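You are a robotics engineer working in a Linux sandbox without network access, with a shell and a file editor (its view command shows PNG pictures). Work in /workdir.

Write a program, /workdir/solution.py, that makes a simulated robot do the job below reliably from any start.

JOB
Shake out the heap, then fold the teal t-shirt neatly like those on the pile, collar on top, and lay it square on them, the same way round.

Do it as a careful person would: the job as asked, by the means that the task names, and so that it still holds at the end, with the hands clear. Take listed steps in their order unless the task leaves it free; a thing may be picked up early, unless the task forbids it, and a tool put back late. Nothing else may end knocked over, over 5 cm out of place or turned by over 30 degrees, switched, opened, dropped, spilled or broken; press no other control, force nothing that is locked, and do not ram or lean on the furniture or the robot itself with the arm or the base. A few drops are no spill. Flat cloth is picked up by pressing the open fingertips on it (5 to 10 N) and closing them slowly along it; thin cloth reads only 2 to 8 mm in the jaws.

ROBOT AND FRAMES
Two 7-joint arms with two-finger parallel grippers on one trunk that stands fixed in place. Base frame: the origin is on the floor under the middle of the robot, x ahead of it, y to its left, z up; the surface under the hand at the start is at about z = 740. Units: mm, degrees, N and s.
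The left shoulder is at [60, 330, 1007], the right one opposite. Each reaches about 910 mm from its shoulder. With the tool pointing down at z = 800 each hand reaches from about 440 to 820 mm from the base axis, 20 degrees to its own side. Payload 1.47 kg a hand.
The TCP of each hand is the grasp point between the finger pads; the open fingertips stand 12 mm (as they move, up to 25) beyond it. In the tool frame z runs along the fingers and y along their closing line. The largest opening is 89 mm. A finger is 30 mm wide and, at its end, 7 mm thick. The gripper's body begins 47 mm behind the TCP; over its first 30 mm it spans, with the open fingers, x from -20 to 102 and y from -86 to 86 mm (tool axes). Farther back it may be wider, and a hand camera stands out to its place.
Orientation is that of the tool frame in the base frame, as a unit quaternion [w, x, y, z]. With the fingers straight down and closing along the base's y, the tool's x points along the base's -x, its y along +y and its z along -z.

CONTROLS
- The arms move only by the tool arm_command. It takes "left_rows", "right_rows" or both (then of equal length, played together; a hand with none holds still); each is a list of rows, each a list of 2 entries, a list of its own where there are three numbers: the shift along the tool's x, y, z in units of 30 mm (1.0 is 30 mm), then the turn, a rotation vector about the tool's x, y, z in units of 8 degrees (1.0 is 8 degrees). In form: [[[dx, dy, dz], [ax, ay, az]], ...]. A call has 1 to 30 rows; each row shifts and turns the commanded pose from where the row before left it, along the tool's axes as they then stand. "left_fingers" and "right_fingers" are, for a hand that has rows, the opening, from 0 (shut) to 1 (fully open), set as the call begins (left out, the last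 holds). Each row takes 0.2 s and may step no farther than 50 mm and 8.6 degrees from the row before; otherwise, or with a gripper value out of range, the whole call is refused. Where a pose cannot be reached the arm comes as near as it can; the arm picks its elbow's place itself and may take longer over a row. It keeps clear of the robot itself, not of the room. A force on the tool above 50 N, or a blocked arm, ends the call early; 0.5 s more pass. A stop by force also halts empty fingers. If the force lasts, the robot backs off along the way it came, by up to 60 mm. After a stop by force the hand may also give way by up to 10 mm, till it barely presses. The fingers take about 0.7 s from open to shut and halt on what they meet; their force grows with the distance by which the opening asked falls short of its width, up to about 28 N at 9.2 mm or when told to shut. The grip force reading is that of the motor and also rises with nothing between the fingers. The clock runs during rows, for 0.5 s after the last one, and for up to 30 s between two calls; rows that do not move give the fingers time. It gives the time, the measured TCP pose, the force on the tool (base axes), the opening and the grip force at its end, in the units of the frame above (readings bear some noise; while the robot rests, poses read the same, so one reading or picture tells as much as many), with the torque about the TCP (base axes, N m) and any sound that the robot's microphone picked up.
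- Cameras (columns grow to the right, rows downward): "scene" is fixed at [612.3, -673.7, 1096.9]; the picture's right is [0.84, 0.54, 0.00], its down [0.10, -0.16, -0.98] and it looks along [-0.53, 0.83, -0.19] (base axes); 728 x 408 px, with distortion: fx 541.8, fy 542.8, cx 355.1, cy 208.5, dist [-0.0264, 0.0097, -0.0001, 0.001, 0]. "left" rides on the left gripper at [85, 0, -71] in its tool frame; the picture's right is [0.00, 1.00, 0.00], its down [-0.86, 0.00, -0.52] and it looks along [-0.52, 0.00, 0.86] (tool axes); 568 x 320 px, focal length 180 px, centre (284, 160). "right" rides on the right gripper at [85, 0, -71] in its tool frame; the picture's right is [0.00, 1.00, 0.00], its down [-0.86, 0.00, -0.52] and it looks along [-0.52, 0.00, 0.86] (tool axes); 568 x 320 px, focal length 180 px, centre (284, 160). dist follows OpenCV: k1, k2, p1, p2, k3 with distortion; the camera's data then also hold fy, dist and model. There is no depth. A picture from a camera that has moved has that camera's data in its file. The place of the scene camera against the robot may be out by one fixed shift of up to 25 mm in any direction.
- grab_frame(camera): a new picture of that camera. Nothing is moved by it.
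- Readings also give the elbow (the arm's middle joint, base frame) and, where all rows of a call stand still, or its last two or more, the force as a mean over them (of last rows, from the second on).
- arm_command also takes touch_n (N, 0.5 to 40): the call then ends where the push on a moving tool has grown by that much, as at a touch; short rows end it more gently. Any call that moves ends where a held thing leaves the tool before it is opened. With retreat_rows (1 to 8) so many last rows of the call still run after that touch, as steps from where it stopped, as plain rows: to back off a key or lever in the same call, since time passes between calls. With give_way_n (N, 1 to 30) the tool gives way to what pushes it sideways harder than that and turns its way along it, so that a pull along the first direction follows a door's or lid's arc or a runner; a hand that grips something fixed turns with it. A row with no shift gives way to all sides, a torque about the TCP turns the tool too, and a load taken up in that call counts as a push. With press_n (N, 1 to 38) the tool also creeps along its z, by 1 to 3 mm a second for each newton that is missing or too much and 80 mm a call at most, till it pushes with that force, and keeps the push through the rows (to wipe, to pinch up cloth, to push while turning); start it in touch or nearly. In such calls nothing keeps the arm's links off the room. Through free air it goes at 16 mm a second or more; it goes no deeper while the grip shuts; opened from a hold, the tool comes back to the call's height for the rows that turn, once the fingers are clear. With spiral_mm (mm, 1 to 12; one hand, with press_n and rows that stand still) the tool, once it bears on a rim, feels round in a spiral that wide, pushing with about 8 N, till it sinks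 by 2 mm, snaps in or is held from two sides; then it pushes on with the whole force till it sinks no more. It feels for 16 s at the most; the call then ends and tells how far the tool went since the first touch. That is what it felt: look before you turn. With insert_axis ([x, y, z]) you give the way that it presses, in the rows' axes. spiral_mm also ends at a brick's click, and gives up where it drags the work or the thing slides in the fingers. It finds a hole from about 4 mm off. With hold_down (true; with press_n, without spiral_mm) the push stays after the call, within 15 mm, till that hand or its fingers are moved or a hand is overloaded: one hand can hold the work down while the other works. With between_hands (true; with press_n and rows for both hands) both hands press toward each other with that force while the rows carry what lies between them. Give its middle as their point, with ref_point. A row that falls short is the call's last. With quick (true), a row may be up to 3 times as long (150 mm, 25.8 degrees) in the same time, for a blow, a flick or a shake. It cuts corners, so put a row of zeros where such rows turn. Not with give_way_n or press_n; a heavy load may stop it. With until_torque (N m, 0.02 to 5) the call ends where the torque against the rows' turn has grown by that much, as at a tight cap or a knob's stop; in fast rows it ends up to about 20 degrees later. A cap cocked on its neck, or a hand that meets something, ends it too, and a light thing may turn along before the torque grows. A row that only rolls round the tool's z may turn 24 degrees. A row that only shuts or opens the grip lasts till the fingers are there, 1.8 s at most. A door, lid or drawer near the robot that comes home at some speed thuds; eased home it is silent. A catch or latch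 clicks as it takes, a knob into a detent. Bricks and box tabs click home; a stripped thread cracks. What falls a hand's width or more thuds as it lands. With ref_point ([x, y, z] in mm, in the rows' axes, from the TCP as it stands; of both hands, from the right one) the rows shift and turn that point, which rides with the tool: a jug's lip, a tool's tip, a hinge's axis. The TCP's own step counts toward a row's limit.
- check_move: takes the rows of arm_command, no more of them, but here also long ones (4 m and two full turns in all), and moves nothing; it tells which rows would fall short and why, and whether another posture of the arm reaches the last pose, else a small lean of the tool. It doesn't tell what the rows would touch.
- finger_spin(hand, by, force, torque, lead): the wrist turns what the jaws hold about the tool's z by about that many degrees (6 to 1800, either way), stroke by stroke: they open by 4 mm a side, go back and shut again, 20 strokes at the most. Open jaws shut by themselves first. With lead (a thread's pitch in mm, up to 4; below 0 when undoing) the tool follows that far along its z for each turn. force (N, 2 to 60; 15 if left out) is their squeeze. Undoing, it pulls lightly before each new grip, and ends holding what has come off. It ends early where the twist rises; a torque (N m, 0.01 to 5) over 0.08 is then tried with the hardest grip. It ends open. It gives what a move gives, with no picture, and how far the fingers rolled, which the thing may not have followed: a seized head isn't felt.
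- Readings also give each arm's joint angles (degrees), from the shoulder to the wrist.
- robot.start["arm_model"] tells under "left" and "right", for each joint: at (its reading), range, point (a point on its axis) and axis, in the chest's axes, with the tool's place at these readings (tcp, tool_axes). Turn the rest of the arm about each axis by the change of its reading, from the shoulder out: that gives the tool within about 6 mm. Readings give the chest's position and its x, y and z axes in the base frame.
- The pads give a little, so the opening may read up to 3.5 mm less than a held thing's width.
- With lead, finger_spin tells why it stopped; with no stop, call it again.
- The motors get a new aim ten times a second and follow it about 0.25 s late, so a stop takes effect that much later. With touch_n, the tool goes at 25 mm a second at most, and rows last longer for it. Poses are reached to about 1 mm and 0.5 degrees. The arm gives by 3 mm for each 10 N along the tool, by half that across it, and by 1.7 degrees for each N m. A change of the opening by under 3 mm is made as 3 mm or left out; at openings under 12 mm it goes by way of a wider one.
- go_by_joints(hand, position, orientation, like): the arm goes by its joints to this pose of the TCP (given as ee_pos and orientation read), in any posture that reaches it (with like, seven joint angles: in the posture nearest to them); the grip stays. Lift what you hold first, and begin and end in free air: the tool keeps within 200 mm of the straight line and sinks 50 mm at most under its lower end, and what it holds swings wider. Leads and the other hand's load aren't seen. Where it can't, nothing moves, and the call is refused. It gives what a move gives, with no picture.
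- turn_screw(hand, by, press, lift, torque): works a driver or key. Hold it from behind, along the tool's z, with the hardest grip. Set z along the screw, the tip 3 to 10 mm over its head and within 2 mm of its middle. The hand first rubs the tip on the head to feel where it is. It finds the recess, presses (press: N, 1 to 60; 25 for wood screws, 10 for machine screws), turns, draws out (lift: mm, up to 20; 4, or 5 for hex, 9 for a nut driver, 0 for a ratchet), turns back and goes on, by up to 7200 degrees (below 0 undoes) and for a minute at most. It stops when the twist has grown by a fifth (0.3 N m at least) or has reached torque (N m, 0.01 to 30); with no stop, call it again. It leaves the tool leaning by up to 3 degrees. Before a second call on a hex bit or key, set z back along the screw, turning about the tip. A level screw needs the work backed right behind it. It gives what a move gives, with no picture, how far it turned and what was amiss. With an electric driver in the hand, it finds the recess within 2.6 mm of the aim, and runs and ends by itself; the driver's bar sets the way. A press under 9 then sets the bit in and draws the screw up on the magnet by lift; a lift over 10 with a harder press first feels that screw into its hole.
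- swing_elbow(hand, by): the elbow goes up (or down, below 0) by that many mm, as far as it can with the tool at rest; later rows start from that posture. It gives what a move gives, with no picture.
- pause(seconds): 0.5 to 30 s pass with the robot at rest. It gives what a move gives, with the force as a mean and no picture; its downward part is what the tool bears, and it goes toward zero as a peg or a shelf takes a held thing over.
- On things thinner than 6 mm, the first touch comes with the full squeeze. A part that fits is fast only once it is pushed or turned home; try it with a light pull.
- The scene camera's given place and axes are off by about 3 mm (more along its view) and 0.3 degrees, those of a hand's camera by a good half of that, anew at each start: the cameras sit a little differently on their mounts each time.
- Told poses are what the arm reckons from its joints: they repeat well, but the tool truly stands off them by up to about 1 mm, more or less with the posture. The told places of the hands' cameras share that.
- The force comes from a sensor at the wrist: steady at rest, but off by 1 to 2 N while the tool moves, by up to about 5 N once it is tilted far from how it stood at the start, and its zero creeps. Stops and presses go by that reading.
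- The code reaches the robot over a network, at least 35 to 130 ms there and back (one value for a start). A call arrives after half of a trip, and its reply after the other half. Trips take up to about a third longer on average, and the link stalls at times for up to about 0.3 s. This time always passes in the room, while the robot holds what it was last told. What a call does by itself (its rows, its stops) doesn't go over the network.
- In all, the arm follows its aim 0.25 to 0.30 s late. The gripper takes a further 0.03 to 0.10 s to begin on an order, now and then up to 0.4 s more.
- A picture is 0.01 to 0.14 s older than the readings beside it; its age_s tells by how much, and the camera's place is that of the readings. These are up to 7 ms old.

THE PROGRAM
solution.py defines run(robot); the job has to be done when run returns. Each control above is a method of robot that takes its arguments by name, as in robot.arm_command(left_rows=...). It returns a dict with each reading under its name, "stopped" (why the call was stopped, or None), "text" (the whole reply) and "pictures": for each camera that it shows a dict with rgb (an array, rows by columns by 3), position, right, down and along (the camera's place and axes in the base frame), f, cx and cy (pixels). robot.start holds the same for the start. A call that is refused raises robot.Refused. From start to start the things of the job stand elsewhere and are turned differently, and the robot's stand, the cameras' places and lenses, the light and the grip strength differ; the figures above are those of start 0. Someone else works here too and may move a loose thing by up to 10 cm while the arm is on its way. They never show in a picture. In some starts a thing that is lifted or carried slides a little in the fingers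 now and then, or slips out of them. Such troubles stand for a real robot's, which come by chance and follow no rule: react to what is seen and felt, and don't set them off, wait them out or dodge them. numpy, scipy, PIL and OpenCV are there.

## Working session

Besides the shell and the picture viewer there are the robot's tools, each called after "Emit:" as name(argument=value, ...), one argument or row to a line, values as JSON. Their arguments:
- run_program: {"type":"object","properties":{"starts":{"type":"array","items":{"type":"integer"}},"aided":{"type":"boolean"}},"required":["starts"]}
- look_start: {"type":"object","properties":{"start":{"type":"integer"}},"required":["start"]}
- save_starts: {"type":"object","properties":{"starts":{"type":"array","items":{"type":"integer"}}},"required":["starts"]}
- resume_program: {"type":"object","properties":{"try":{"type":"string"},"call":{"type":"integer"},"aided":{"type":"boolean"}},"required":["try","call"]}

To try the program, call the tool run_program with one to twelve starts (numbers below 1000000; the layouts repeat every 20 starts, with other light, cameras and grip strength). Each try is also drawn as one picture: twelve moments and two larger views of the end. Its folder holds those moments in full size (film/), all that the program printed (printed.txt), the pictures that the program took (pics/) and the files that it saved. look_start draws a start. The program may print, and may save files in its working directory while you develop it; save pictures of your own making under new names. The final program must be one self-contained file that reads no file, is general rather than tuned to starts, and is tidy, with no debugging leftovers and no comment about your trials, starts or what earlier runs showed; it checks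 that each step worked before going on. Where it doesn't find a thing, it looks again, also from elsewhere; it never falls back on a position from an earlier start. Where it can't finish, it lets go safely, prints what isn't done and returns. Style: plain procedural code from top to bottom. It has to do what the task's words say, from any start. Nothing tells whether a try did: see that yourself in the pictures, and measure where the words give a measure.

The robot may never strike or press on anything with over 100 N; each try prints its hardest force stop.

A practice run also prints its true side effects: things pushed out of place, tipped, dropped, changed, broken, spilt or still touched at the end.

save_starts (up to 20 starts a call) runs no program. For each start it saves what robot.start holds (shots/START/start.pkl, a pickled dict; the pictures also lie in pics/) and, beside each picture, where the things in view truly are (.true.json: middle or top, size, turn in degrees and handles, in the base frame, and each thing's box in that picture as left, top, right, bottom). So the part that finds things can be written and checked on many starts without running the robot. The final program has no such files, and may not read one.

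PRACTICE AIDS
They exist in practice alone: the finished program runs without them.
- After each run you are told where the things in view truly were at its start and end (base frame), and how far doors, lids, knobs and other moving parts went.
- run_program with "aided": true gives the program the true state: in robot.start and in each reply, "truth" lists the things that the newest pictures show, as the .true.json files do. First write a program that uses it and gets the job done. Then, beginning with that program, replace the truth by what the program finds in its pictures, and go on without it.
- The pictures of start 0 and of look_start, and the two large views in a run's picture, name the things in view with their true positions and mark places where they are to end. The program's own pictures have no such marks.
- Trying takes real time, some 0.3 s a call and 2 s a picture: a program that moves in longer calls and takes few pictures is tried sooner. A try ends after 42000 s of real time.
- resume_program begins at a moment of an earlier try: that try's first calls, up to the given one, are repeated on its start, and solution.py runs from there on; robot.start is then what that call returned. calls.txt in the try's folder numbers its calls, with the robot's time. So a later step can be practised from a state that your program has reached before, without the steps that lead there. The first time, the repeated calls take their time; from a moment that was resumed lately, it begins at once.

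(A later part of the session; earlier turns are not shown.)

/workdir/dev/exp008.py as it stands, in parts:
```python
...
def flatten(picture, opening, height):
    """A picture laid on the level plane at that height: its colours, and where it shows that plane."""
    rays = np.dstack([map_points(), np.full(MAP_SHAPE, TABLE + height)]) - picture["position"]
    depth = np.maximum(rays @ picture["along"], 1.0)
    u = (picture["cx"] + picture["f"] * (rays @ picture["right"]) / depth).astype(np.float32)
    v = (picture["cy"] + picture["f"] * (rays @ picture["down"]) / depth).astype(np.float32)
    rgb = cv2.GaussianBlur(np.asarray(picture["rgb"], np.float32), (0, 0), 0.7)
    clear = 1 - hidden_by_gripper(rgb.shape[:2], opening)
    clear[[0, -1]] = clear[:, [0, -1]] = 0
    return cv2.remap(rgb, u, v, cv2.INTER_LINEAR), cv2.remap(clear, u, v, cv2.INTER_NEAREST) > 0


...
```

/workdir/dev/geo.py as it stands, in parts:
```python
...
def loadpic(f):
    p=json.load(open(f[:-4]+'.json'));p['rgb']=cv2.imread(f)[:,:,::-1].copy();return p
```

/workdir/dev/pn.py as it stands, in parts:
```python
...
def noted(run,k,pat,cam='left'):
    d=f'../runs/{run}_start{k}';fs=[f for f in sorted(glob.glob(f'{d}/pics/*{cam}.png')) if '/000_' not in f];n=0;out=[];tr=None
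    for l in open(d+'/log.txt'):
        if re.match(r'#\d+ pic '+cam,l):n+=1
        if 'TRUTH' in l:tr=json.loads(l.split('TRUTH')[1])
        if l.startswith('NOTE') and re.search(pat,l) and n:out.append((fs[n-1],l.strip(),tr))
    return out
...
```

```bash
cd /workdir/dev; cat pn.py mont.py lg.py; ls ../runs/008_start1 ../runs/008_start1/pics | head -70; cat ../runs/008_start1/log.txt | cut -c1-220
```

```text
"""pn.py run starts regex [cam] [scale] [cols]: top views of the picture before each NOTE that matches"""
from geo import *
import glob,re,json,sys
def noted(run,k,pat,cam='left'):
    d=f'../runs/{run}_start{k}';fs=[f for f in sorted(glob.glob(f'{d}/pics/*{cam}.png')) if '/000_' not in f];n=0;out=[];tr=None
    for l in open(d+'/log.txt'):
        if re.match(r'#\d+ pic '+cam,l):n+=1
        if 'TRUTH' in l:tr=json.loads(l.split('TRUTH')[1])
        if l.startswith('NOTE') and re.search(pat,l) and n:out.append((fs[n-1],l.strip(),tr))
    return out
if __name__=='__main__':
    a=sys.argv;s=float(a[5]) if len(a)>5 else 2.2;cols=int(a[6]) if len(a)>6 else 4;ims=[]
    for k in a[2].split(','):
        for f,l,tr in noted(a[1],k,a[3],a[4] if len(a)>4 else 'left'):
            im=np.clip(ortho(loadpic(f),744,150,800,-820,100,s)*1.3,0,255).astype(np.uint8);im=grid(im,800,100,s);cv2.putText(im,f'{k} '+f.split('/')[-1][:5]+' '+l.split()[1],(30,14),0,.5,(255,255,0),1);ims.append(im)
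            if tr:
                for p,c in zip(tr['own_corners']+[tr['neck']],[(255,0,0)]*2+[(255,0,255)]*2+[(255,255,255)]):cv2.circle(im,(int((100-p[1])/s),int((800-p[0])/s)),3,c,1)
    while len(ims)%cols:ims.append(ims[0]*0)
    cv2.imwrite('../v/a.png',np.vstack([np.hstack(ims[i:i+cols]) for i in range(0,len(ims),cols)])[:,:,::-1])
"""mont.py run starts [first] : top views of the hand pictures, one row a start"""
from geo import *
import glob,sys,re
def tops(run,k):
    d=f'../runs/{run}_start{k}';return [f for f in sorted(glob.glob(d+'/pics/*.png')) if not f.endswith('scene.png') and '/000_' not in f]
if __name__=='__main__':
    run=sys.argv[1];ks=sys.argv[2].split(',');a=int(sys.argv[3]);n=int(sys.argv[4]);s=float(sys.argv[5]) if len(sys.argv)>5 else 3.2
    rows=[]
    for k in ks:
        ims=[]
        for f in tops(run,k)[a:a+n]:
            im=np.clip(ortho(loadpic(f),744,110,850,-850,130,s)*1.4,0,255).astype(np.uint8);cv2.putText(im,f'{k} '+f.split('/')[-1][:5],(3,12),0,.45,(255,255,0),1);ims.append(im);z=im*0
        rows.append(np.hstack(ims+[z]*(n-len(ims))))
    cv2.imwrite('../v/a.png',np.vstack(rows)[:,:,::-1])
import sys,re,json
run=sys.argv[1]
for k in sys.argv[2].split(','):
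    print('==',k);prev='';pic=''
    for l in open(f'../runs/{run}_start{k}/log.txt'):
        if l.startswith('#'):
            if ' pic ' in l:pic=l.split()[0]+l.split()[2][0]
            else:prev=l.split()[3].split('/')[-1]
            if 'stopped' in l and 'force on the tool changed' not in l:print('  ',l[:170].strip())
        elif 'TRUTH' in l:
            t=json.loads(l.split('TRUTH')[1]);f=lambda p:'(%d,%d,%d)'%(p[0],p[1],p[2]-740)
            if len(sys.argv)<4 or re.search(sys.argv[3],prev+pic):print('  ',pic,prev[:14],'hem',*map(f,t['own_corners'][:2]),'slv',*map(f,t['own_corners'][2:]),'neck',f(t['neck']),t['lies_open'],int(t['top_z']-740))
        elif l.startswith('NOTE') and ' pile ' not in l and len(sys.argv)<4:print('  ',l.strip()[5:])
../runs/008_start1:
calls.txt
film
film.png
log.txt
pics
printed.txt
solution.py

../runs/008_start1/pics:
000_left.json
000_left.png
000_right.json
000_right.png
000_scene.json
000_scene.png
004_left.json
004_left.png
005_right.json
005_right.png
007_right.json
007_right.png
014_scene.json
014_scene.png
016_left.json
016_left.png
032_left.json
032_left.png
033_right.json
033_right.png
041_scene.json
041_scene.png
050_left.json
050_left.png
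051_right.json
051_right.png
058_scene.json
058_scene.png
067_left.json
067_left.png
068_right.json
068_right.png
074_scene.json
074_scene.png
076_scene.json
076_scene.png
078_scene.json
078_scene.png
080_scene.json
080_scene.png
086_left.json
086_left.png
087_right.json
087_right.png
088_scene.json
088_scene.png
vary 1 0.6 185.0 80.0 [(85.0, 493.0), (-150.0, 265.0), (-65.0, 170.0), (30.0, 55.0), (120.0, 25.0)]
#1 t=4.0 w=10 survey/go_to_lookout n=0 
     l [434.1, 192.2, 1234.3] err [0. 0. 0.] F [0.1, -0.1, -0.1] op 88.8 J [19, -21, 1, 98, 0, 88, 20] ey 348
     r [461.3, -421.5, 1090.2] err [0. 0. 0.] F [0.1, 0.1, 0.0] op 88.8 J [-65, -19, 44, 110, 13, 84, 155] ey -261
#2 t=7.8 w=21 survey/go_to_lookout n=0 
     l [434.0, 192.0, 1234.3] err [0. 0. 0.] F [-0.1, 0.1, 0.1] op 88.8 J [19, -21, 1, 98, 0, 88, 20] ey 347
     r [452.8, -329.9, 1248.4] err [0. 0. 0.] F [0.1, -0.1, 0.1] op 88.8 J [0, -22, 0, 97, 0, 88, 0] ey -330
#3 pic left
   TRUTH {"centre": [334.0, -112.0, 784.0], "corners": [[224.0, -41.0, 750.0], [270.0, -188.0, 802.0], [424.0, -183.0, 743.0], [399.0, 33.0, 747.0]], "top_z": 884.0, "own_corners": [[427.0, -104.0, 744.0], [323.0, -131.0
#4 pic right
NOTE 7.8 pile [486.8 238.6  -0.8] 0.88
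#5 t=10.3 w=32 shake_out/take_loose_end n=3 
     r [337.7, -96.6, 1144.9] err [ 1. -1.  1.] F [0.2, -0.1, 0.0] op 88.8 J [8, -35, 26, 119, 7, 80, 31] ey -324
#6 pic right
NOTE 10.3 end [393.8   9.1 740. ] [ 322.4 -102.6  740. ]
#7 t=12.0 w=38 take_loose_end/pinch n=5 
     r [394.6, 10.7, 813.2] err [1. 2. 2.] F [0.3, 0.2, 0.5] op 40.3 J [18, 17, 28, 126, -13, 40, -3] ey -267
#8 t=14.7 w=184 take_loose_end/pinch n=5 stopped in row 5 (right hand): the force on the tool changed by as much as was asked; the commanded pose now lies on the row's line, as far along as the tool got
     r [394.8, 9.2, 769.9] err [1. 0. 5.] F [0.6, 0.4, 2.2] op 40.3 J [20, 22, 25, 127, -17, 34, 0] ey -256
#9 t=16.5 w=357 take_loose_end/pinch n=1 
     r [395.0, 8.7, 770.8] err [ 0. -0.  1.] F [0.2, 0.0, 4.6] op 5.3 J [19, 22, 26, 127, -17, 34, 0] ey -257
#10 t=23.4 w=665 shake_out/hang_and_trail n=23 
     r [405.7, -84.7, 1640.7] err [-4. -1. -2.] F [1.0, -0.2, -1.3] op 4.3 J [1, -17, 20, 62, 21, 51, -9] ey -313
#11 pic scene
   TRUTH {"centre": [427.0, -67.0, 1233.0], "corners": [[341.0, -27.0, 916.0], [354.0, -132.0, 1251.0], [514.0, -108.0, 969.0], [466.0, 37.0, 1036.0]], "top_z": 1663.0, "own_corners": [[373.0, -81.0, 863.0], [492.0, -97.
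#12 t=27.9 w=903 shake_out/hang_and_trail n=15 
     l [397.0, -54.7, 1089.0] err [-0.  0. -0.] F [0.1, 0.2, -0.2] op 88.8 J [45, -15, -3, 125, 32, 43, -57] ey 349
     r [431.8, -658.9, 1056.5] err [2. 1. 2.] F [0.1, 0.0, -0.5] op 4.3 J [-24, 3, -18, 99, 1, 78, -1] ey -372
#13 pic left
   TRUTH {"centre": [402.0, -483.0, 800.0], "corners": [[289.0, -209.0, 750.0], [369.0, -662.0, 953.0], [456.0, -670.0, 1030.0], [384.0, -167.0, 758.0]], "top_z": 1050.0, "own_corners": [[382.0, -170.0, 745.0], [453.0, -
NOTE 27.9 corner [ 372.6 -202.1  740. ]
#14 t=30.3 w=1018 lay_diagonal/pinch n=5 
     l [374.4, -203.5, 787.9] err [ 2. -1.  1.] F [-0.1, 0.2, 0.3] op 39.6 J [57, 40, 3, 90, -2, 50, 1] ey 135
#15 t=31.4 w=1069 lay_diagonal/pinch n=2 
     l [372.9, -202.6, 766.9] err [ 0. -1.  2.] F [0.1, 0.5, 4.0] op 39.6 J [57, 42, 3, 90, -3, 47, 1] ey 130
#16 t=33.4 w=1186 lay_diagonal/pinch n=1 
     l [372.9, -203.1, 767.5] err [-0. -0.  1.] F [-0.1, 0.3, 4.2] op 4.3 J [57, 42, 3, 90, -3, 47, 1] ey 130
#17 t=36.6 w=1360 shake_out/lay_diagonal n=9 
     l [547.9, 120.7, 1321.1] err [-2. -4. -1.] F [0.3, -0.2, -0.7] op 4.3 J [33, 4, -10, 61, 0, 88, -37] ey 298
     r [547.7, -518.4, 1321.0] err [-2. -2. -1.] F [0.3, 0.3, -0.2] op 4.3 J [-13, 3, -9, 62, 1, 89, 24] ey -353
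#18 t=40.5 w=1551 lay_diagonal/tauten n=10 stopped in row 9 (left hand): the force on the tool changed by as much as was asked; the commanded pose now lies on the row's line, as far along as the tool got
     l [547.8, 190.2, 1320.7] err [ -0. -26.  -0.] F [0.1, -2.6, -0.9] op 4.3 J [28, -1, -13, 68, 3, 87, -44] ey 319
     r [549.1, -587.6, 1320.9] err [ 1. 26. -0.] F [0.3, 2.6, -0.8] op 4.3 J [-20, 12, -13, 51, 8, 92, 15] ey -379
NOTE 40.5 span 759.44
#19 t=46.5 w=1863 shake_out/lay_diagonal n=23 
     l [329.9, 161.0, 869.6] err [-1.  4.  1.] F [-0.2, -1.1, -0.3] op 4.0 J [36, -9, -4, 142, 0, 62, -28] ey 330
     r [214.1, -581.9, 787.5] err [-1. -2.  1.] F [0.6, 1.2, -0.1] op 4.3 J [-32, -13, -29, 164, -14, 27, -3] ey -342
#20 t=47.8 w=1914 lay_diagonal/release n=1 
     l [329.8, 161.0, 869.6] err [-0.  0.  0.] F [0.1, 0.3, 0.1] op 27.1 J [36, -9, -4, 142, 0, 62, -28] ey 330
     r [214.0, -582.2, 786.8] err [-0. -0. -1.] F [0.2, 0.0, 0.0] op 26.4 J [-32, -12, -30, 164, -14, 27, -4] ey -343
#21 t=49.0 w=1943 shake_out/survey n=3 
     l [329.7, 161.5, 999.4] err [-0.  0. -0.] F [-0.1, 0.2, -0.3] op 27.1 J [36, -18, -3, 128, -1, 85, -27] ey 356
     r [213.9, -581.8, 916.9] err [-0.  0.  0.] F [0.5, 0.8, -0.6] op 26.4 J [-35, -35, -23, 154, -15, 59, -1] ey -274
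#22 t=50.4 w=1945 shake_out/survey n=1 
     l [329.8, 161.5, 999.5] err [0. 0. 0.] F [-0.3, 0.1, 0.0] op 88.8 J [36, -18, -3, 128, -1, 85, -27] ey 355
     r [213.9, -581.8, 917.2] err [0. 0. 0.] F [0.3, 0.0, -0.1] op 88.8 J [-35, -35, -23, 154, -15, 59, -1] ey -274
#23 t=52.2 w=1949 survey/go_to_lookout n=0 
     l [434.3, 192.6, 1234.8] err [0. 0. 0.] F [0.0, 0.1, -0.3] op 88.8 J [19, -21, 1, 97, 0, 88, 20] ey 347
     r [214.0, -581.8, 917.2] err [0. 0. 0.] F [0.1, 0.1, 0.0] op 88.8 J [-35, -35, -23, 154, -15, 59, -1] ey -274
#24 t=54.9 w=1955 survey/go_to_lookout n=0 
     l [434.3, 192.3, 1234.3] err [0. 0. 0.] F [0.0, 0.1, 0.0] op 88.8 J [19, -21, 1, 98, 0, 88, 20] ey 347
     r [452.5, -331.0, 1248.6] err [0. 0. 0.] F [0.4, -0.1, -0.1] op 88.8 J [0, -22, 0, 97, 0, 88, 0] ey -329
#25 pic left
   TRUTH {"centre": [360.0, -234.0, 748.0], "corners": [[184.0, -579.0, 748.0], [416.0, -523.0, 742.0], [659.0, -111.0, 744.0], [322.0, 181.0, 782.0]], "top_z": 801.0, "own_corners": [[322.0, 181.0, 782.0], [507.0, -155.
#26 pic right
NOTE 54.9 pile [486.8 238.6  -0.8] 0.79
NOTE 54.9 collar [ 498.6 -458.9  -47.2] [ 472.6 -464.9  -51.7] 0.85
#27 t=58.3 w=1966 lay_flat/pinch n=8 
     l [565.2, -283.3, 791.4] err [ 0. -0.  1.] F [0.0, 0.3, -0.2] op 40.3 J [44, 67, 14, 52, -16, 40, 6] ey 121
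     r [281.4, -518.4, 785.7] err [-1.  4. -1.] F [0.0, 0.0, 0.0] op 40.3 J [-24, -12, -19, 165, -8, 27, 17] ey -341
#28 t=59.4 w=1995 lay_flat/pinch n=2 
     l [565.1, -283.3, 769.5] err [ 0. -0.  1.] F [0.1, 0.0, 2.8] op 40.3 J [44, 69, 13, 51, -17, 38, 6] ey 119
     r [283.1, -523.2, 767.0] err [ 1. -1.  2.] F [0.2, 1.2, 5.1] op 40.3 J [-22, -6, -20, 165, -6, 21, 15] ey -353
#29 t=65.0 w=2357 lay_flat/pinch n=1 
     l [563.6, -284.4, 770.1] err [-2. -1.  1.] F [-1.3, -1.2, 3.1] op 4.0 J [44, 69, 13, 51, -16, 39, 6] ey 119
     r [284.5, -523.5, 767.9] err [ 1. -0.  1.] F [0.8, 1.0, 6.0] op 5.0 J [-22, -6, -20, 164, -5, 22, 15] ey -353
#30 t=70.4 w=2569 _run_code/lay_flat n=20 
     l [289.9, -153.2, 1367.5] err [ 1. -1. -3.] F [0.1, -0.3, -1.0] op 4.0 J [46, 1, 19, 62, -1, 81, 65] ey 277
     r [289.9, -500.0, 1371.5] err [-1.  2. -3.] F [0.0, 0.3, -0.6] op 4.3 J [-9, -18, -15, 63, -8, 122, -29] ey -336
#31 pic scene
   TRUTH {"centre": [263.0, -322.0, 1107.0], "corners": [[220.0, -83.0, 772.0], [235.0, -541.0, 1172.0], [278.0, -555.0, 1149.0], [300.0, -120.0, 1164.0]], "top_z": 1367.0, "own_corners": [[220.0, -83.0, 772.0], [252.0, 
#32 t=76.1 w=2965 _run_code/lay_flat n=21 
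     l [707.3, -157.4, 785.4] err [-2. -1. -0.] F [0.3, -0.1, 0.0] op 3.6 J [32, 65, 8, 60, -13, 22, 44] ey 171
     r [718.3, -508.0, 788.4] err [-2. -3. -1.] F [-0.2, 0.2, 0.0] op 4.0 J [-10, 55, -9, 64, 8, 62, -19] ey -384
#33 t=77.9 w=3037 lay_flat/release n=1 
     l [707.4, -155.8, 784.3] err [ 0.  2. -1.] F [0.3, -0.2, -0.2] op 26.7 J [32, 65, 7, 61, -13, 22, 44] ey 171
     r [718.2, -508.0, 788.5] err [-0.  0.  0.] F [-0.1, 0.1, 0.0] op 26.1 J [-10, 55, -9, 64, 8, 62, -19] ey -384
#34 t=79.3 w=3057 lay_flat/survey n=3 
     l [707.2, -156.2, 917.2] err [-0. -0.  3.] F [0.2, 0.0, 0.4] op 26.7 J [32, 53, 9, 60, -11, 34, 43] ey 184
     r [718.3, -507.4, 919.6] err [0. 1. 1.] F [-0.1, 0.1, 0.1] op 26.1 J [-10, 49, -9, 53, 7, 78, -18] ey -384
#35 t=80.5 w=3062 lay_flat/survey n=1 
     l [706.7, -156.1, 914.3] err [-0.  0. -3.] F [0.2, -0.1, -0.3] op 88.8 J [32, 53, 9, 60, -11, 34, 43] ey 184
     r [718.6, -507.6, 918.5] err [ 0. -0. -1.] F [0.0, 0.0, -0.3] op 88.8 J [-10, 49, -9, 53, 7, 78, -18] ey -384
#36 t=82.9 w=3069 survey/go_to_lookout n=0 
     l [434.3, 192.4, 1233.9] err [0. 0. 0.] F [0.2, -0.2, -0.6] op 88.8 J [19, -21, 1, 98, 0, 88, 20] ey 348
     r [718.3, -507.4, 918.1] err [0. 0. 0.] F [-0.1, 0.1, -0.2] op 88.8 J [-10, 49, -9, 53, 7, 78, -18] ey -384
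#37 t=85.2 w=3078 survey/go_to_lookout n=0 
     l [433.9, 192.4, 1233.3] err [0. 0. 0.] F [0.4, 0.1, -0.3] op 88.8 J [19, -21, 1, 98, 0, 88, 20] ey 348
     r [452.7, -329.9, 1248.4] err [0. 0. 0.] F [0.3, 0.1, -0.1] op 88.8 J [0, -22, 0, 97, 0, 88, 0] ey -329
#38 pic left
   TRUTH {"centre": [489.0, -322.0, 749.0], "corners": [[257.0, -518.0, 765.0], [726.0, -529.0, 741.0], [733.0, -144.0, 744.0], [287.0, -74.0, 763.0]], "top_z": 780.0, "own_corners": [[298.0, -81.0, 742.0], [323.0, -506.
#39 pic right
NOTE 85.2 pile [486.8 238.6  -0.8] 0.87
NOTE 85.2 flat [ 790. -335.    0.] [ 820. -337.   -3.] 0.93 [ 793.  -331.5   -0.9]
#40 t=88.4 w=3121 fold_across/pinch n=7 
     l [443.6, -112.8, 787.4] err [2. 1. 1.] F [0.1, -0.1, -0.1] op 39.9 J [37, 36, 14, 99, -11, 46, -37] ey 193
     r [419.8, -521.4, 787.0] err [-1. -0.  0.] F [-0.1, 0.0, -0.1] op 40.3 J [-23, 8, -4, 142, 1, 31, 64] ey -370
#41 t=89.4 w=3158 fold_across/pinch n=2 
     l [442.3, -113.9, 766.2] err [0. 0. 2.] F [0.0, 0.9, 2.8] op 39.9 J [37, 38, 14, 99, -12, 44, -36] ey 187
     r [421.5, -522.0, 767.4] err [ 1. -1.  3.] F [-1.3, -0.6, 5.6] op 40.9 J [-23, 11, -4, 142, 2, 27, 64] ey -377
#42 t=95.0 w=3482 fold_across/pinch n=1 
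     l [442.4, -115.4, 766.8] err [ 0. -2.  1.] F [0.2, 0.2, 5.2] op 4.3 J [37, 38, 14, 99, -12, 44, -36] ey 186
     r [421.9, -522.7, 767.9] err [ 0. -1.  0.] F [-1.6, -0.4, 7.4] op 5.0 J [-24, 11, -4, 142, 2, 27, 63] ey -377
NOTE 95.0 across [ 792.8 -335.6   -3. ] 404.0
#43 t=99.6 w=3749 _run_code/fold_across n=16 
     l [697.4, -124.8, 1129.3] err [-1. -2. -4.] F [0.3, -0.1, -1.0] op 4.0 J [27, 36, 14, 61, -12, 42, -49] ey 222
     r [704.7, -532.8, 1133.2] err [ 1.  2. -5.] F [0.0, 0.3, -0.8] op 4.3 J [-16, 27, -2, 61, 1, 72, 72] ey -381
#44 pic scene
   TRUTH {"centre": [711.0, -338.0, 951.0], "corners": [[679.0, -602.0, 879.0], [724.0, -620.0, 867.0], [785.0, -129.0, 886.0], [683.0, -110.0, 813.0]], "top_z": 1130.0, "own_corners": [[696.0, -111.0, 799.0], [700.0, -5
#45 t=103.2 w=3943 _run_code/fold_across n=14 
     l [305.3, -133.8, 780.2] err [ 0. -1. -0.] F [0.5, -0.2, 0.1] op 4.0 J [46, 27, 16, 116, -12, 39, -19] ey 191
     r [304.7, -537.2, 780.8] err [-0. -0.  0.] F [0.2, 0.2, 0.3] op 4.3 J [-27, -5, -14, 159, -2, 25, 51] ey -353
#46 t=104.4 w=4003 fold_across/release n=1 
     l [305.4, -133.6, 780.1] err [ 0.  0. -0.] F [0.2, -0.1, 0.0] op 26.7 J [46, 27, 16, 116, -12, 39, -19] ey 192
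     r [304.6, -537.2, 780.7] err [-0. -0. -0.] F [-0.1, 0.2, -0.1] op 26.4 J [-27, -5, -14, 159, -2, 26, 51] ey -353
#47 t=105.7 w=4042 fold_across/survey n=3 
     l [305.2, -133.7, 909.5] err [-0. -0. -1.] F [0.4, -0.2, -0.7] op 26.7 J [44, 14, 20, 110, -6, 57, -24] ey 234
     r [304.5, -537.5, 910.7] err [-0. -0.  0.] F [-0.1, 0.1, -0.2] op 26.4 J [-31, -26, -9, 151, -5, 54, 53] ey -295
#48 t=107.1 w=4047 fold_across/survey n=1 
     l [305.2, -133.7, 910.2] err [0. 0. 1.] F [0.2, -0.1, -0.2] op 88.8 J [44, 14, 20, 110, -6, 57, -24] ey 234
     r [304.8, -537.5, 910.9] err [0. 0. 0.] F [0.0, 0.1, 0.0] op 88.8 J [-31, -26, -9, 151, -5, 54, 53] ey -296
#49 t=108.7 w=4051 survey/go_to_lookout n=0 
     l [433.7, 193.4, 1233.8] err [0. 0. 0.] F [0.3, 0.2, -0.5] op 88.4 J [20, -21, 0, 98, 0, 88, 20] ey 350
     r [305.3, -537.0, 910.4] err [0. 0. 0.] F [-0.1, 0.2, -0.1] op 88.8 J [-31, -26, -9, 151, -5, 54, 53] ey -296
#50 t=111.4 w=4058 survey/go_to_lookout n=0 
     l [434.5, 192.0, 1234.4] err [0. 0. 0.] F [0.1, 0.2, -0.1] op 88.8 J [20, -21, 0, 97, 0, 88, 20] ey 348
     r [452.8, -331.3, 1247.7] err [0. 0. 0.] F [0.0, 0.3, 0.0] op 88.8 J [-2, -22, 1, 98, 1, 88, -1] ey -327
#51 pic left
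   TRUTH {"centre": [458.0, -336.0, 748.0], "corners": [[303.0, -105.0, 752.0], [289.0, -557.0, 764.0], [568.0, -583.0, 742.0], [609.0, -95.0, 742.0]], "top_z": 779.0, "own_corners": [[609.0, -95.0, 742.0], [568.0, -583.
#52 pic right
NOTE 111.4 pile [486.8 238.6  -0.8] 0.88
NOTE 111.4 collar [ 664.4 -325.2    3.5] [ 658.4 -325.2    5.8] 0.75
NOTE 111.4 halved [ 655. -335.    0.] [ 658.4 -325.2    5.8] [349.0, 358.0, 385.0]
#53 t=115.3 w=4108 fold_sides_onto_pile/pinch n=11 
     l [552.6, -189.7, 789.2] err [ 1. -1.  2.] F [0.1, 0.1, -0.3] op 53.5 J [41, 64, 12, 49, -13, 66, 40] ey 133
     r [329.3, -209.8, 787.2] err [-1.  2.  1.] F [-0.1, 0.1, -0.2] op 52.8 J [50, -12, -29, 164, -12, 28, -153] ey -359
#54 t=116.6 w=4153 fold_sides_onto_pile/pinch n=3 
     l [551.4, -188.6, 766.6] err [0. 0. 1.] F [-0.3, 0.7, 3.1] op 53.5 J [42, 65, 12, 51, -14, 63, 41] ey 132
     r [331.3, -211.6, 767.5] err [ 1. -0.  3.] F [-0.5, 0.3, 6.3] op 53.1 J [51, -7, -30, 164, -9, 22, -156] ey -339
#55 t=118.6 w=4295 fold_sides_onto_pile/pinch n=1 
     l [551.8, -188.9, 769.4] err [ 0. -0.  3.] F [0.8, -0.2, 5.9] op 6.9 J [42, 65, 12, 50, -14, 64, 41] ey 132
     r [333.4, -211.0, 769.4] err [2. 1. 2.] F [-0.8, -0.5, 12.7] op 7.6 J [51, -7, -30, 164, -9, 22, -156] ey -339
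#56 t=121.8 w=4457 _run_code/fold_sides_onto_pile n=9 
     l [537.6, -177.1, 1308.8] err [-0. -1. -7.] F [-0.2, 0.1, -0.8] op 6.3 J [38, 17, 12, 62, -6, 51, 55] ey 238
     r [330.1, -209.9, 1320.2] err [-2.  2. -4.] F [0.3, 0.1, -0.8] op 7.6 J [47, -14, -16, 67, -5, 126, -157] ey -354
#57 pic scene
   TRUTH {"centre": [455.0, -201.0, 1133.0], "corners": [[304.0, -159.0, 1228.0], [307.0, -273.0, 953.0], [658.0, -171.0, 1114.0], [658.0, -171.0, 1114.0]], "top_z": 1322.0, "own_corners": [[608.0, -162.0, 1235.0], [564.
#58 t=126.5 w=4662 _run_code/fold_sides_onto_pile n=16 
     l [559.4, 323.8, 1322.8] err [-0.  1.  0.] F [-0.1, 0.1, -0.7] op 6.3 J [8, 2, -8, 61, 1, 94, 0] ey 328
     r [342.4, 309.2, 1315.4] err [ 1.  1. -0.] F [0.4, -0.2, -0.6] op 7.3 J [61, 18, 8, 61, -4, 51, -111] ey -205
#59 pic scene
   TRUTH {"centre": [471.0, 323.0, 1136.0], "corners": [[331.0, 268.0, 956.0], [675.0, 311.0, 1111.0], [675.0, 311.0, 1111.0], [335.0, 394.0, 1243.0]], "top_z": 1330.0, "own_corners": [[628.0, 346.0, 1238.0], [579.0, 326
#60 t=129.5 w=4790 _run_code/fold_sides_onto_pile n=10 
     l [566.2, 88.6, 1068.4] err [ 0.  1. -1.] F [0.0, -0.2, -0.6] op 6.3 J [22, 17, 4, 78, -2, 84, 26] ey 275
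     r [343.6, 85.6, 1070.5] err [ 1. -0.  1.] F [0.3, 0.4, -0.2] op 6.9 J [50, -6, 5, 110, 0, 63, -124] ey -309
#61 pic scene
   TRUTH {"centre": [465.0, 124.0, 903.0], "corners": [[314.0, 82.0, 1054.0], [664.0, 69.0, 991.0], [520.0, 312.0, 791.0], [377.0, 258.0, 782.0]], "top_z": 1069.0, "own_corners": [[608.0, 124.0, 975.0], [570.0, 243.0, 79
#62 t=132.4 w=5023 _run_code/fold_sides_onto_pile n=11 
     l [569.6, 357.2, 829.0] err [ 0. -0. -1.] F [0.1, -0.5, -0.1] op 6.3 J [2, 18, -5, 118, 2, 44, -6] ey 330
     r [344.1, 343.7, 823.6] err [ 1. -2.  0.] F [0.7, -0.9, 0.7] op 6.3 J [67, 44, 0, 99, -4, -4, -108] ey -109
#63 pic scene
   TRUTH {"centre": [466.0, 252.0, 794.0], "corners": [[313.0, 144.0, 806.0], [622.0, 112.0, 798.0], [628.0, 372.0, 808.0], [318.0, 369.0, 793.0]], "top_z": 836.0, "own_corners": [[616.0, 308.0, 781.0], [571.0, 247.0, 78
#64 t=133.5 w=5108 fold_sides_onto_pile/release n=1 
     l [569.6, 358.1, 829.5] err [0. 1. 0.] F [0.2, 0.1, -0.3] op 26.4 J [2, 18, -6, 118, 2, 44, -6] ey 330
     r [342.5, 344.3, 822.8] err [-2.  1. -1.] F [0.0, 0.6, 1.4] op 26.4 J [67, 44, 0, 99, -4, -4, -108] ey -109
#65 t=135.8 w=5200 _run_code/fold_sides_onto_pile n=7 
     l [565.5, 137.1, 1015.2] err [-1. -0.  1.] F [-0.3, 0.1, -0.3] op 26.4 J [17, 13, 4, 93, -1, 74, 21] ey 292
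     r [342.7, 133.2, 1013.1] err [ 1. -0. -0.] F [0.2, -0.1, -0.1] op 26.4 J [57, -1, 2, 118, 0, 44, -121] ey -291
#66 t=137.9 w=5206 _run_code/fold_sides_onto_pile n=7 
     r [379.5, -119.8, 1064.6] err [-0.  0.  0.] F [-0.4, 0.2, -0.2] op 26.4 J [34, -19, -1, 120, 0, 79, 1] ey -356
#67 t=139.6 w=5211 _run_code/fold_sides_onto_pile n=3 
     l [422.0, 239.4, 1093.3] err [-1. -0. -0.] F [0.2, 0.2, -0.4] op 88.8 J [14, -32, 1, 130, -3, 68, 16] ey 357
     r [454.3, -330.0, 1247.9] err [ 1.  0. -1.] F [0.1, 0.0, -0.2] op 88.8 J [19, -23, -13, 97, -7, 89, 5] ey -363
#68 pic left
   TRUTH {"centre": [466.0, 252.0, 793.0], "corners": [[314.0, 141.0, 805.0], [622.0, 112.0, 798.0], [630.0, 377.0, 787.0], [316.0, 375.0, 805.0]], "top_z": 835.0, "own_corners": [[617.0, 307.0, 781.0], [571.0, 246.0, 78
#69 pic right
NOTE 139.6 laid [486.8 238.6  -0.8]
#70 pic scene
```

View /workdir/runs/008_start1/film.png

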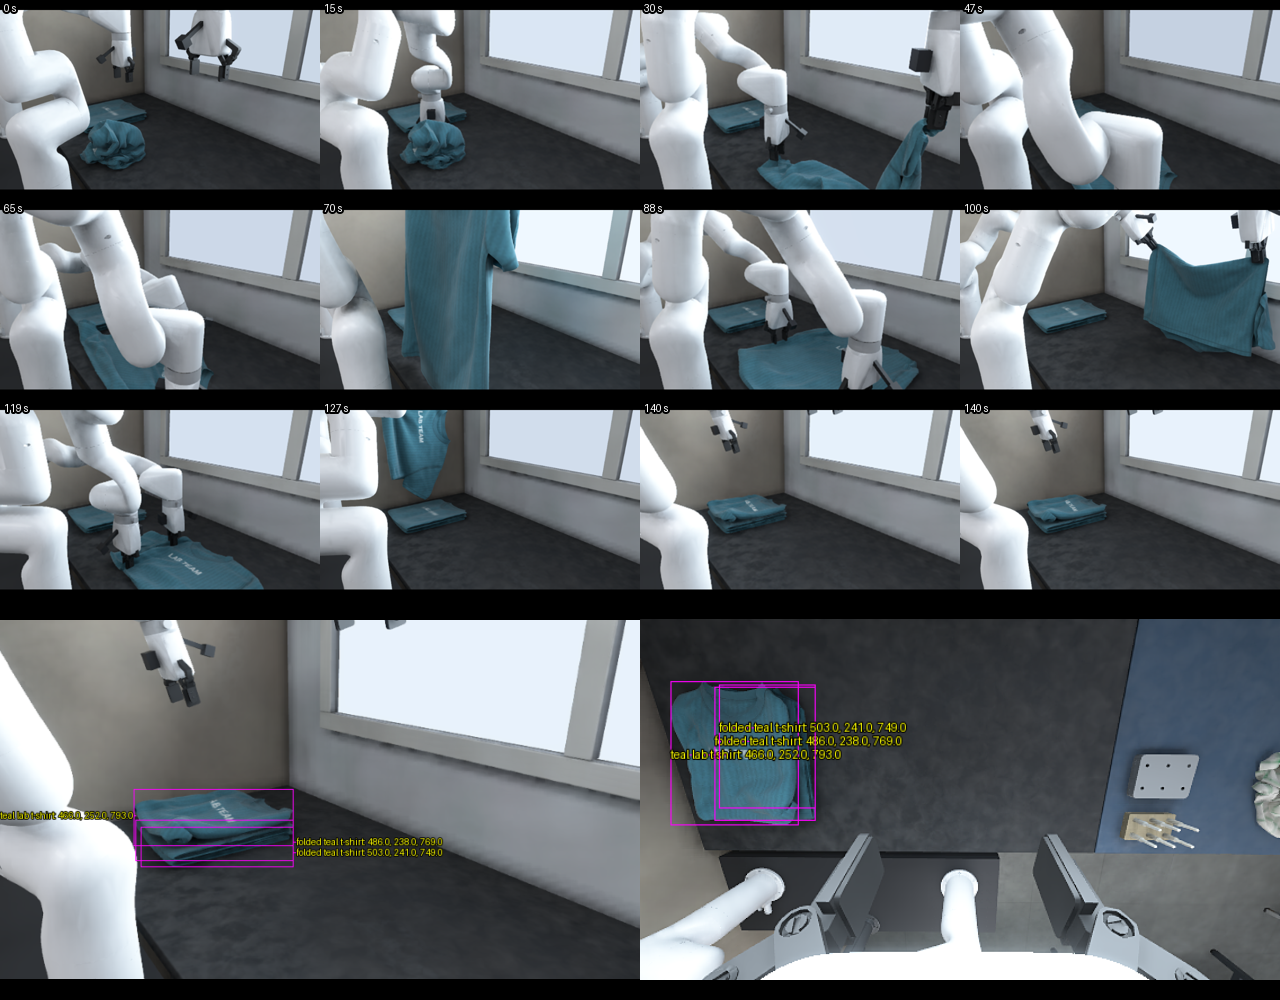

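```bash
cd /workdir/dev
cat geo.py; cat > fin.py <<'EOF'
"""fin.py run starts : the last overhead picture in the pile's frame"""
from geo import *
import glob,re,json,sys
from pn import noted
def pile_truth(run,k):
    t=json.load(open(f'../shots/{int(k)%20}/pics/000_left.true.json')) if 0 else None
def inframe(p,pose,z,s=1.25,n=400):
    a=np.radians(pose[2]);f=np.array([np.cos(a),np.sin(a),0]);l=np.array([-np.sin(a),np.cos(a),0])
    i,j=np.mgrid[0:n,0:n-60];P=np.array([pose[0],pose[1],z])+((n/2-i)*s)[...,None]*f+(((n-60)/2-j)*s)[...,None]*l
    r=P-p['position'];d=r@np.array(p['along']);u=p['cx']+p['f']*(r@np.array(p['right']))/d;v=p['cy']+p['f']*(r@np.array(p['down']))/d
    im=cv2.remap(p['rgb'],u.astype(np.float32),v.astype(np.float32),cv2.INTER_CUBIC)
    px=lambda x,y:(int((n-60)/2-y/s),int(n/2-x/s))
    return im,px,lambda q:px((np.array(q)-[pose[0],pose[1],0])@f,(np.array(q)-[pose[0],pose[1],0])@l)
if __name__=='__main__':
    ims=[]
    for k in sys.argv[2].split(','):
        for f,l,tr in noted(sys.argv[1],k,'laid'):
            pose=[float(x) for x in re.findall(r'-?\d+\.?\d*',l.split('[')[1].split(']')[0])]
            im,px,w=inframe(loadpic(f),pose,795);im=np.clip(im*(110/np.median(im[150:250,120:220,1])),0,255).astype(np.uint8)
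            cv2.rectangle(im,px(186,143),px(-186,-143),(255,255,0),1)
            if tr:
                for p,c in zip(tr['own_corners']+[tr['neck']],[(255,0,0)]*2+[(255,0,255)]*2+[(255,255,255)]):cv2.circle(im,w(p),3,c,1)
                for p in tr['corners']:cv2.drawMarker(im,w(p),(0,255,0),0,8)
            cv2.putText(im,k,(3,14),0,.5,(255,255,0),1);ims.append(im)
    while len(ims)%4:ims.append(ims[0]*0)
    cv2.imwrite('../v/a.png',np.vstack([np.hstack(ims[i:i+4]) for i in range(0,len(ims),4)])[:,:,::-1])
EOF
python fin.py 008 0,1,4,5,6,7,10,11
```

```text
import pickle,numpy as np,cv2,json
def project(p,P):
    d=np.asarray(P,float)-np.asarray(p['position'])
    x=d@np.asarray(p['right']);y=d@np.asarray(p['down']);z=d@np.asarray(p['along'])
    zz=np.where(z>1,z,1)
    x=x/zz;y=y/zz
    if 'dist' in p:
        k1,k2,p1,p2,k3=p['dist'];r2=x*x+y*y
        g=1+k1*r2+k2*r2*r2+k3*r2**3
        x,y=x*g+2*p1*x*y+p2*(r2+2*x*x),y*g+p1*(r2+2*y*y)+2*p2*x*y
    u=p['cx']+p['f']*x;v=p['cy']+p.get('fy',p['f'])*y
    return np.where(z>1,u,-1e4),np.where(z>1,v,-1e4)
def ortho(p,z=740,x0=0,x1=1000,y0=-1000,y1=700,s=2.0):
    xs=np.arange(x1,x0,-s);ys=np.arange(y1,y0,-s)
    X,Y=np.meshgrid(xs,ys,indexing='ij')
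    u,v=project(p,np.stack([X,Y,np.full_like(X,z)],-1))
    return cv2.remap(np.ascontiguousarray(p['rgb']),u.astype(np.float32),v.astype(np.float32),cv2.INTER_LINEAR)
def grid(im,x1=1000,y1=700,s=2.0,step=100):
    im=im.copy();h,w=im.shape[:2];ov=im.copy()
    for x in range(int(x1//step*step),int(x1-h*s),-step):
        r=int((x1-x)/s);cv2.line(ov,(0,r),(w,r),(255,255,0),1)
    for y in range(int(y1//step*step),int(y1-w*s),-step):
        c=int((y1-y)/s);cv2.line(ov,(c,0),(c,h),(255,255,0),1)
    im=cv2.addWeighted(im,.8,ov,.2,0)
    for x in range(int(x1//step*step),int(x1-h*s),-step):
        r=int((x1-x)/s);cv2.putText(im,str(x),(2,r-2),0,.35,(255,255,0),1)
    for y in range(int(y1//step*step),int(y1-w*s),-step):
        c=int((y1-y)/s);cv2.putText(im,str(y),(c+2,h-4),0,.35,(255,255,0),1)
    return im
def loadpic(f):
    p=json.load(open(f[:-4]+'.json'));p['rgb']=cv2.imread(f)[:,:,::-1].copy();return p
```

View /workdir/v/a.png

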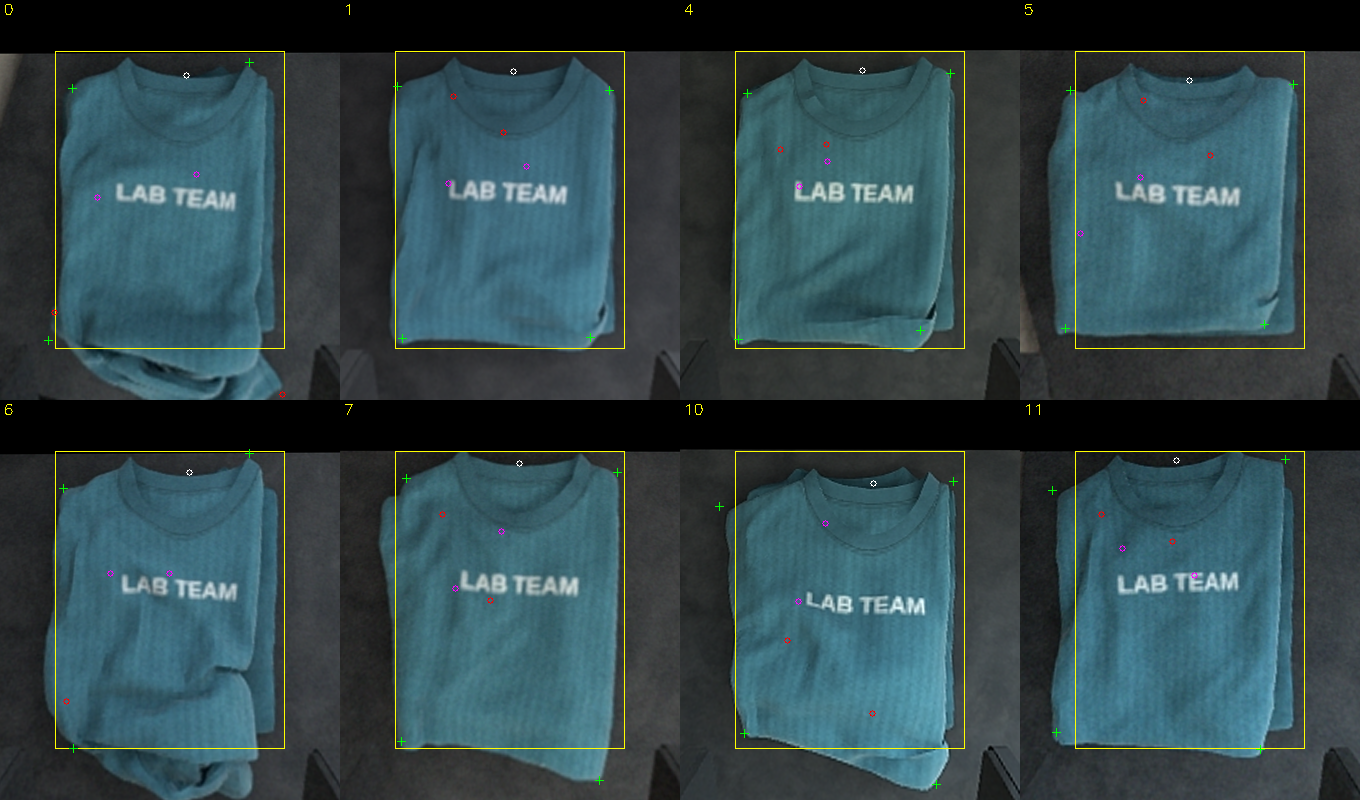

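```bash
cd /workdir/dev; python pn.py 008 0,1,4,5,6,7,9,10,11 'NOTE \S+ flat' right 2.6 4; cp ../v/a.png ../v/b.png; python pn.py 008 0,1,4,5,6,7,10,11 'NOTE \S+ halved' right 2.6 4; python lg.py 008 0,6,7,10 | grep -v "^   #" | cut -c1-150
```

```text
== 0
   10.2 end [ 259.2 -192.4  740. ] [314.6 -80.1 740. ]
   29.5 corner [ 451.7 -200.9  740. ]
   41.7 span 711.71
   54.7 collar [ 532.9 -464.4  -50.6] [ 532.9 -466.4  -52.9] 0.94
   84.9 flat [ 790. -335.    0.] [ 812. -335.    0.] 0.96 [ 789.3 -346.9    1.2]
   90.5 across [ 789.3 -335.     0. ] 393.0
   108.0 collar [ 665.9 -329.7    1.8] [ 663.9 -335.7    3.3] 0.94
   108.0 halved [ 655. -335.    0.] [ 663.9 -335.7    3.3] [364.0, 364.0, 376.0]
   141.1 laid [509.2 242.2  17.2]
== 6
   10.0 end [389.6  13.7 740. ] [ 322.5 -101.9  740. ]
   31.2 corner [ 329.4 -209.1  740. ]
   46.5 span 723.32
   59.9 collar [ 492.7 -411.5  -46.5] [ 472.7 -421.5  -51. ] 0.93
   90.4 flat [ 790. -335.    0.] [ 772. -313.    0.] 0.47 [ 797.2 -332.4   -1.2]
   100.0 across [ 797.2 -313.     0. ] 364.0
   116.6 collar [ 663.7 -322.2   -0.9] [ 659.7 -318.2    1.3] 0.92
   116.6 halved [ 655. -335.    0.] [ 659.7 -318.2    1.3] [370.0, 373.0, 373.0]
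   146.7 laid [509.5 213.4  -9.8]
== 7
   10.0 end [392.1  11.8 740. ] [ 321.4 -104.   740. ]
   28.5 corner [ 343.6 -192.1  740. ]
   40.7 span 731.94
   56.1 collar [ 475.5 -429.   -50.3] [ 463.5 -435.   -51.1] 0.93
   88.7 flat [ 790. -335.    0.] [ 808.  -283.     7.5] 0.92 [ 798.7 -330.4    4.3]
   98.8 across [ 792.7 -285.     7.5] 396.0
   115.4 collar [ 693.7 -304.3    6.9] [ 679.7 -298.3    9.9] 0.93
   115.4 halved [ 655. -335.    0.] [ 679.7 -298.3    9.9] [370.0, 391.0, 418.0]
   146.1 laid [535.1 220.7   8.2]
== 10
   10.2 end [400.7   2.8 740. ] [ 323.9 -109.   740. ]
   31.6 corner [ 402.8 -192.5  740. ]
   48.2 span 772.51
   62.2 collar [ 564.9 -449.6  -41.4] [ 550.9 -445.6  -44.4] 0.85
   94.1 flat [ 790. -335.    0.] [ 832.  -339.    -0.8] 0.93 [ 801.  -334.8    1.4]
   103.8 across [ 801.  -338.6   -0.8] 402.0
   119.6 collar [ 656.7 -307.1    6.9] [ 654.7 -303.1    6.9] 0.83
   119.6 halved [ 655. -335.    0.] [ 654.7 -303.1    6.9] [352.0, 358.0, 376.0]
   155.1 laid [549.5 219.4   9.8]
```

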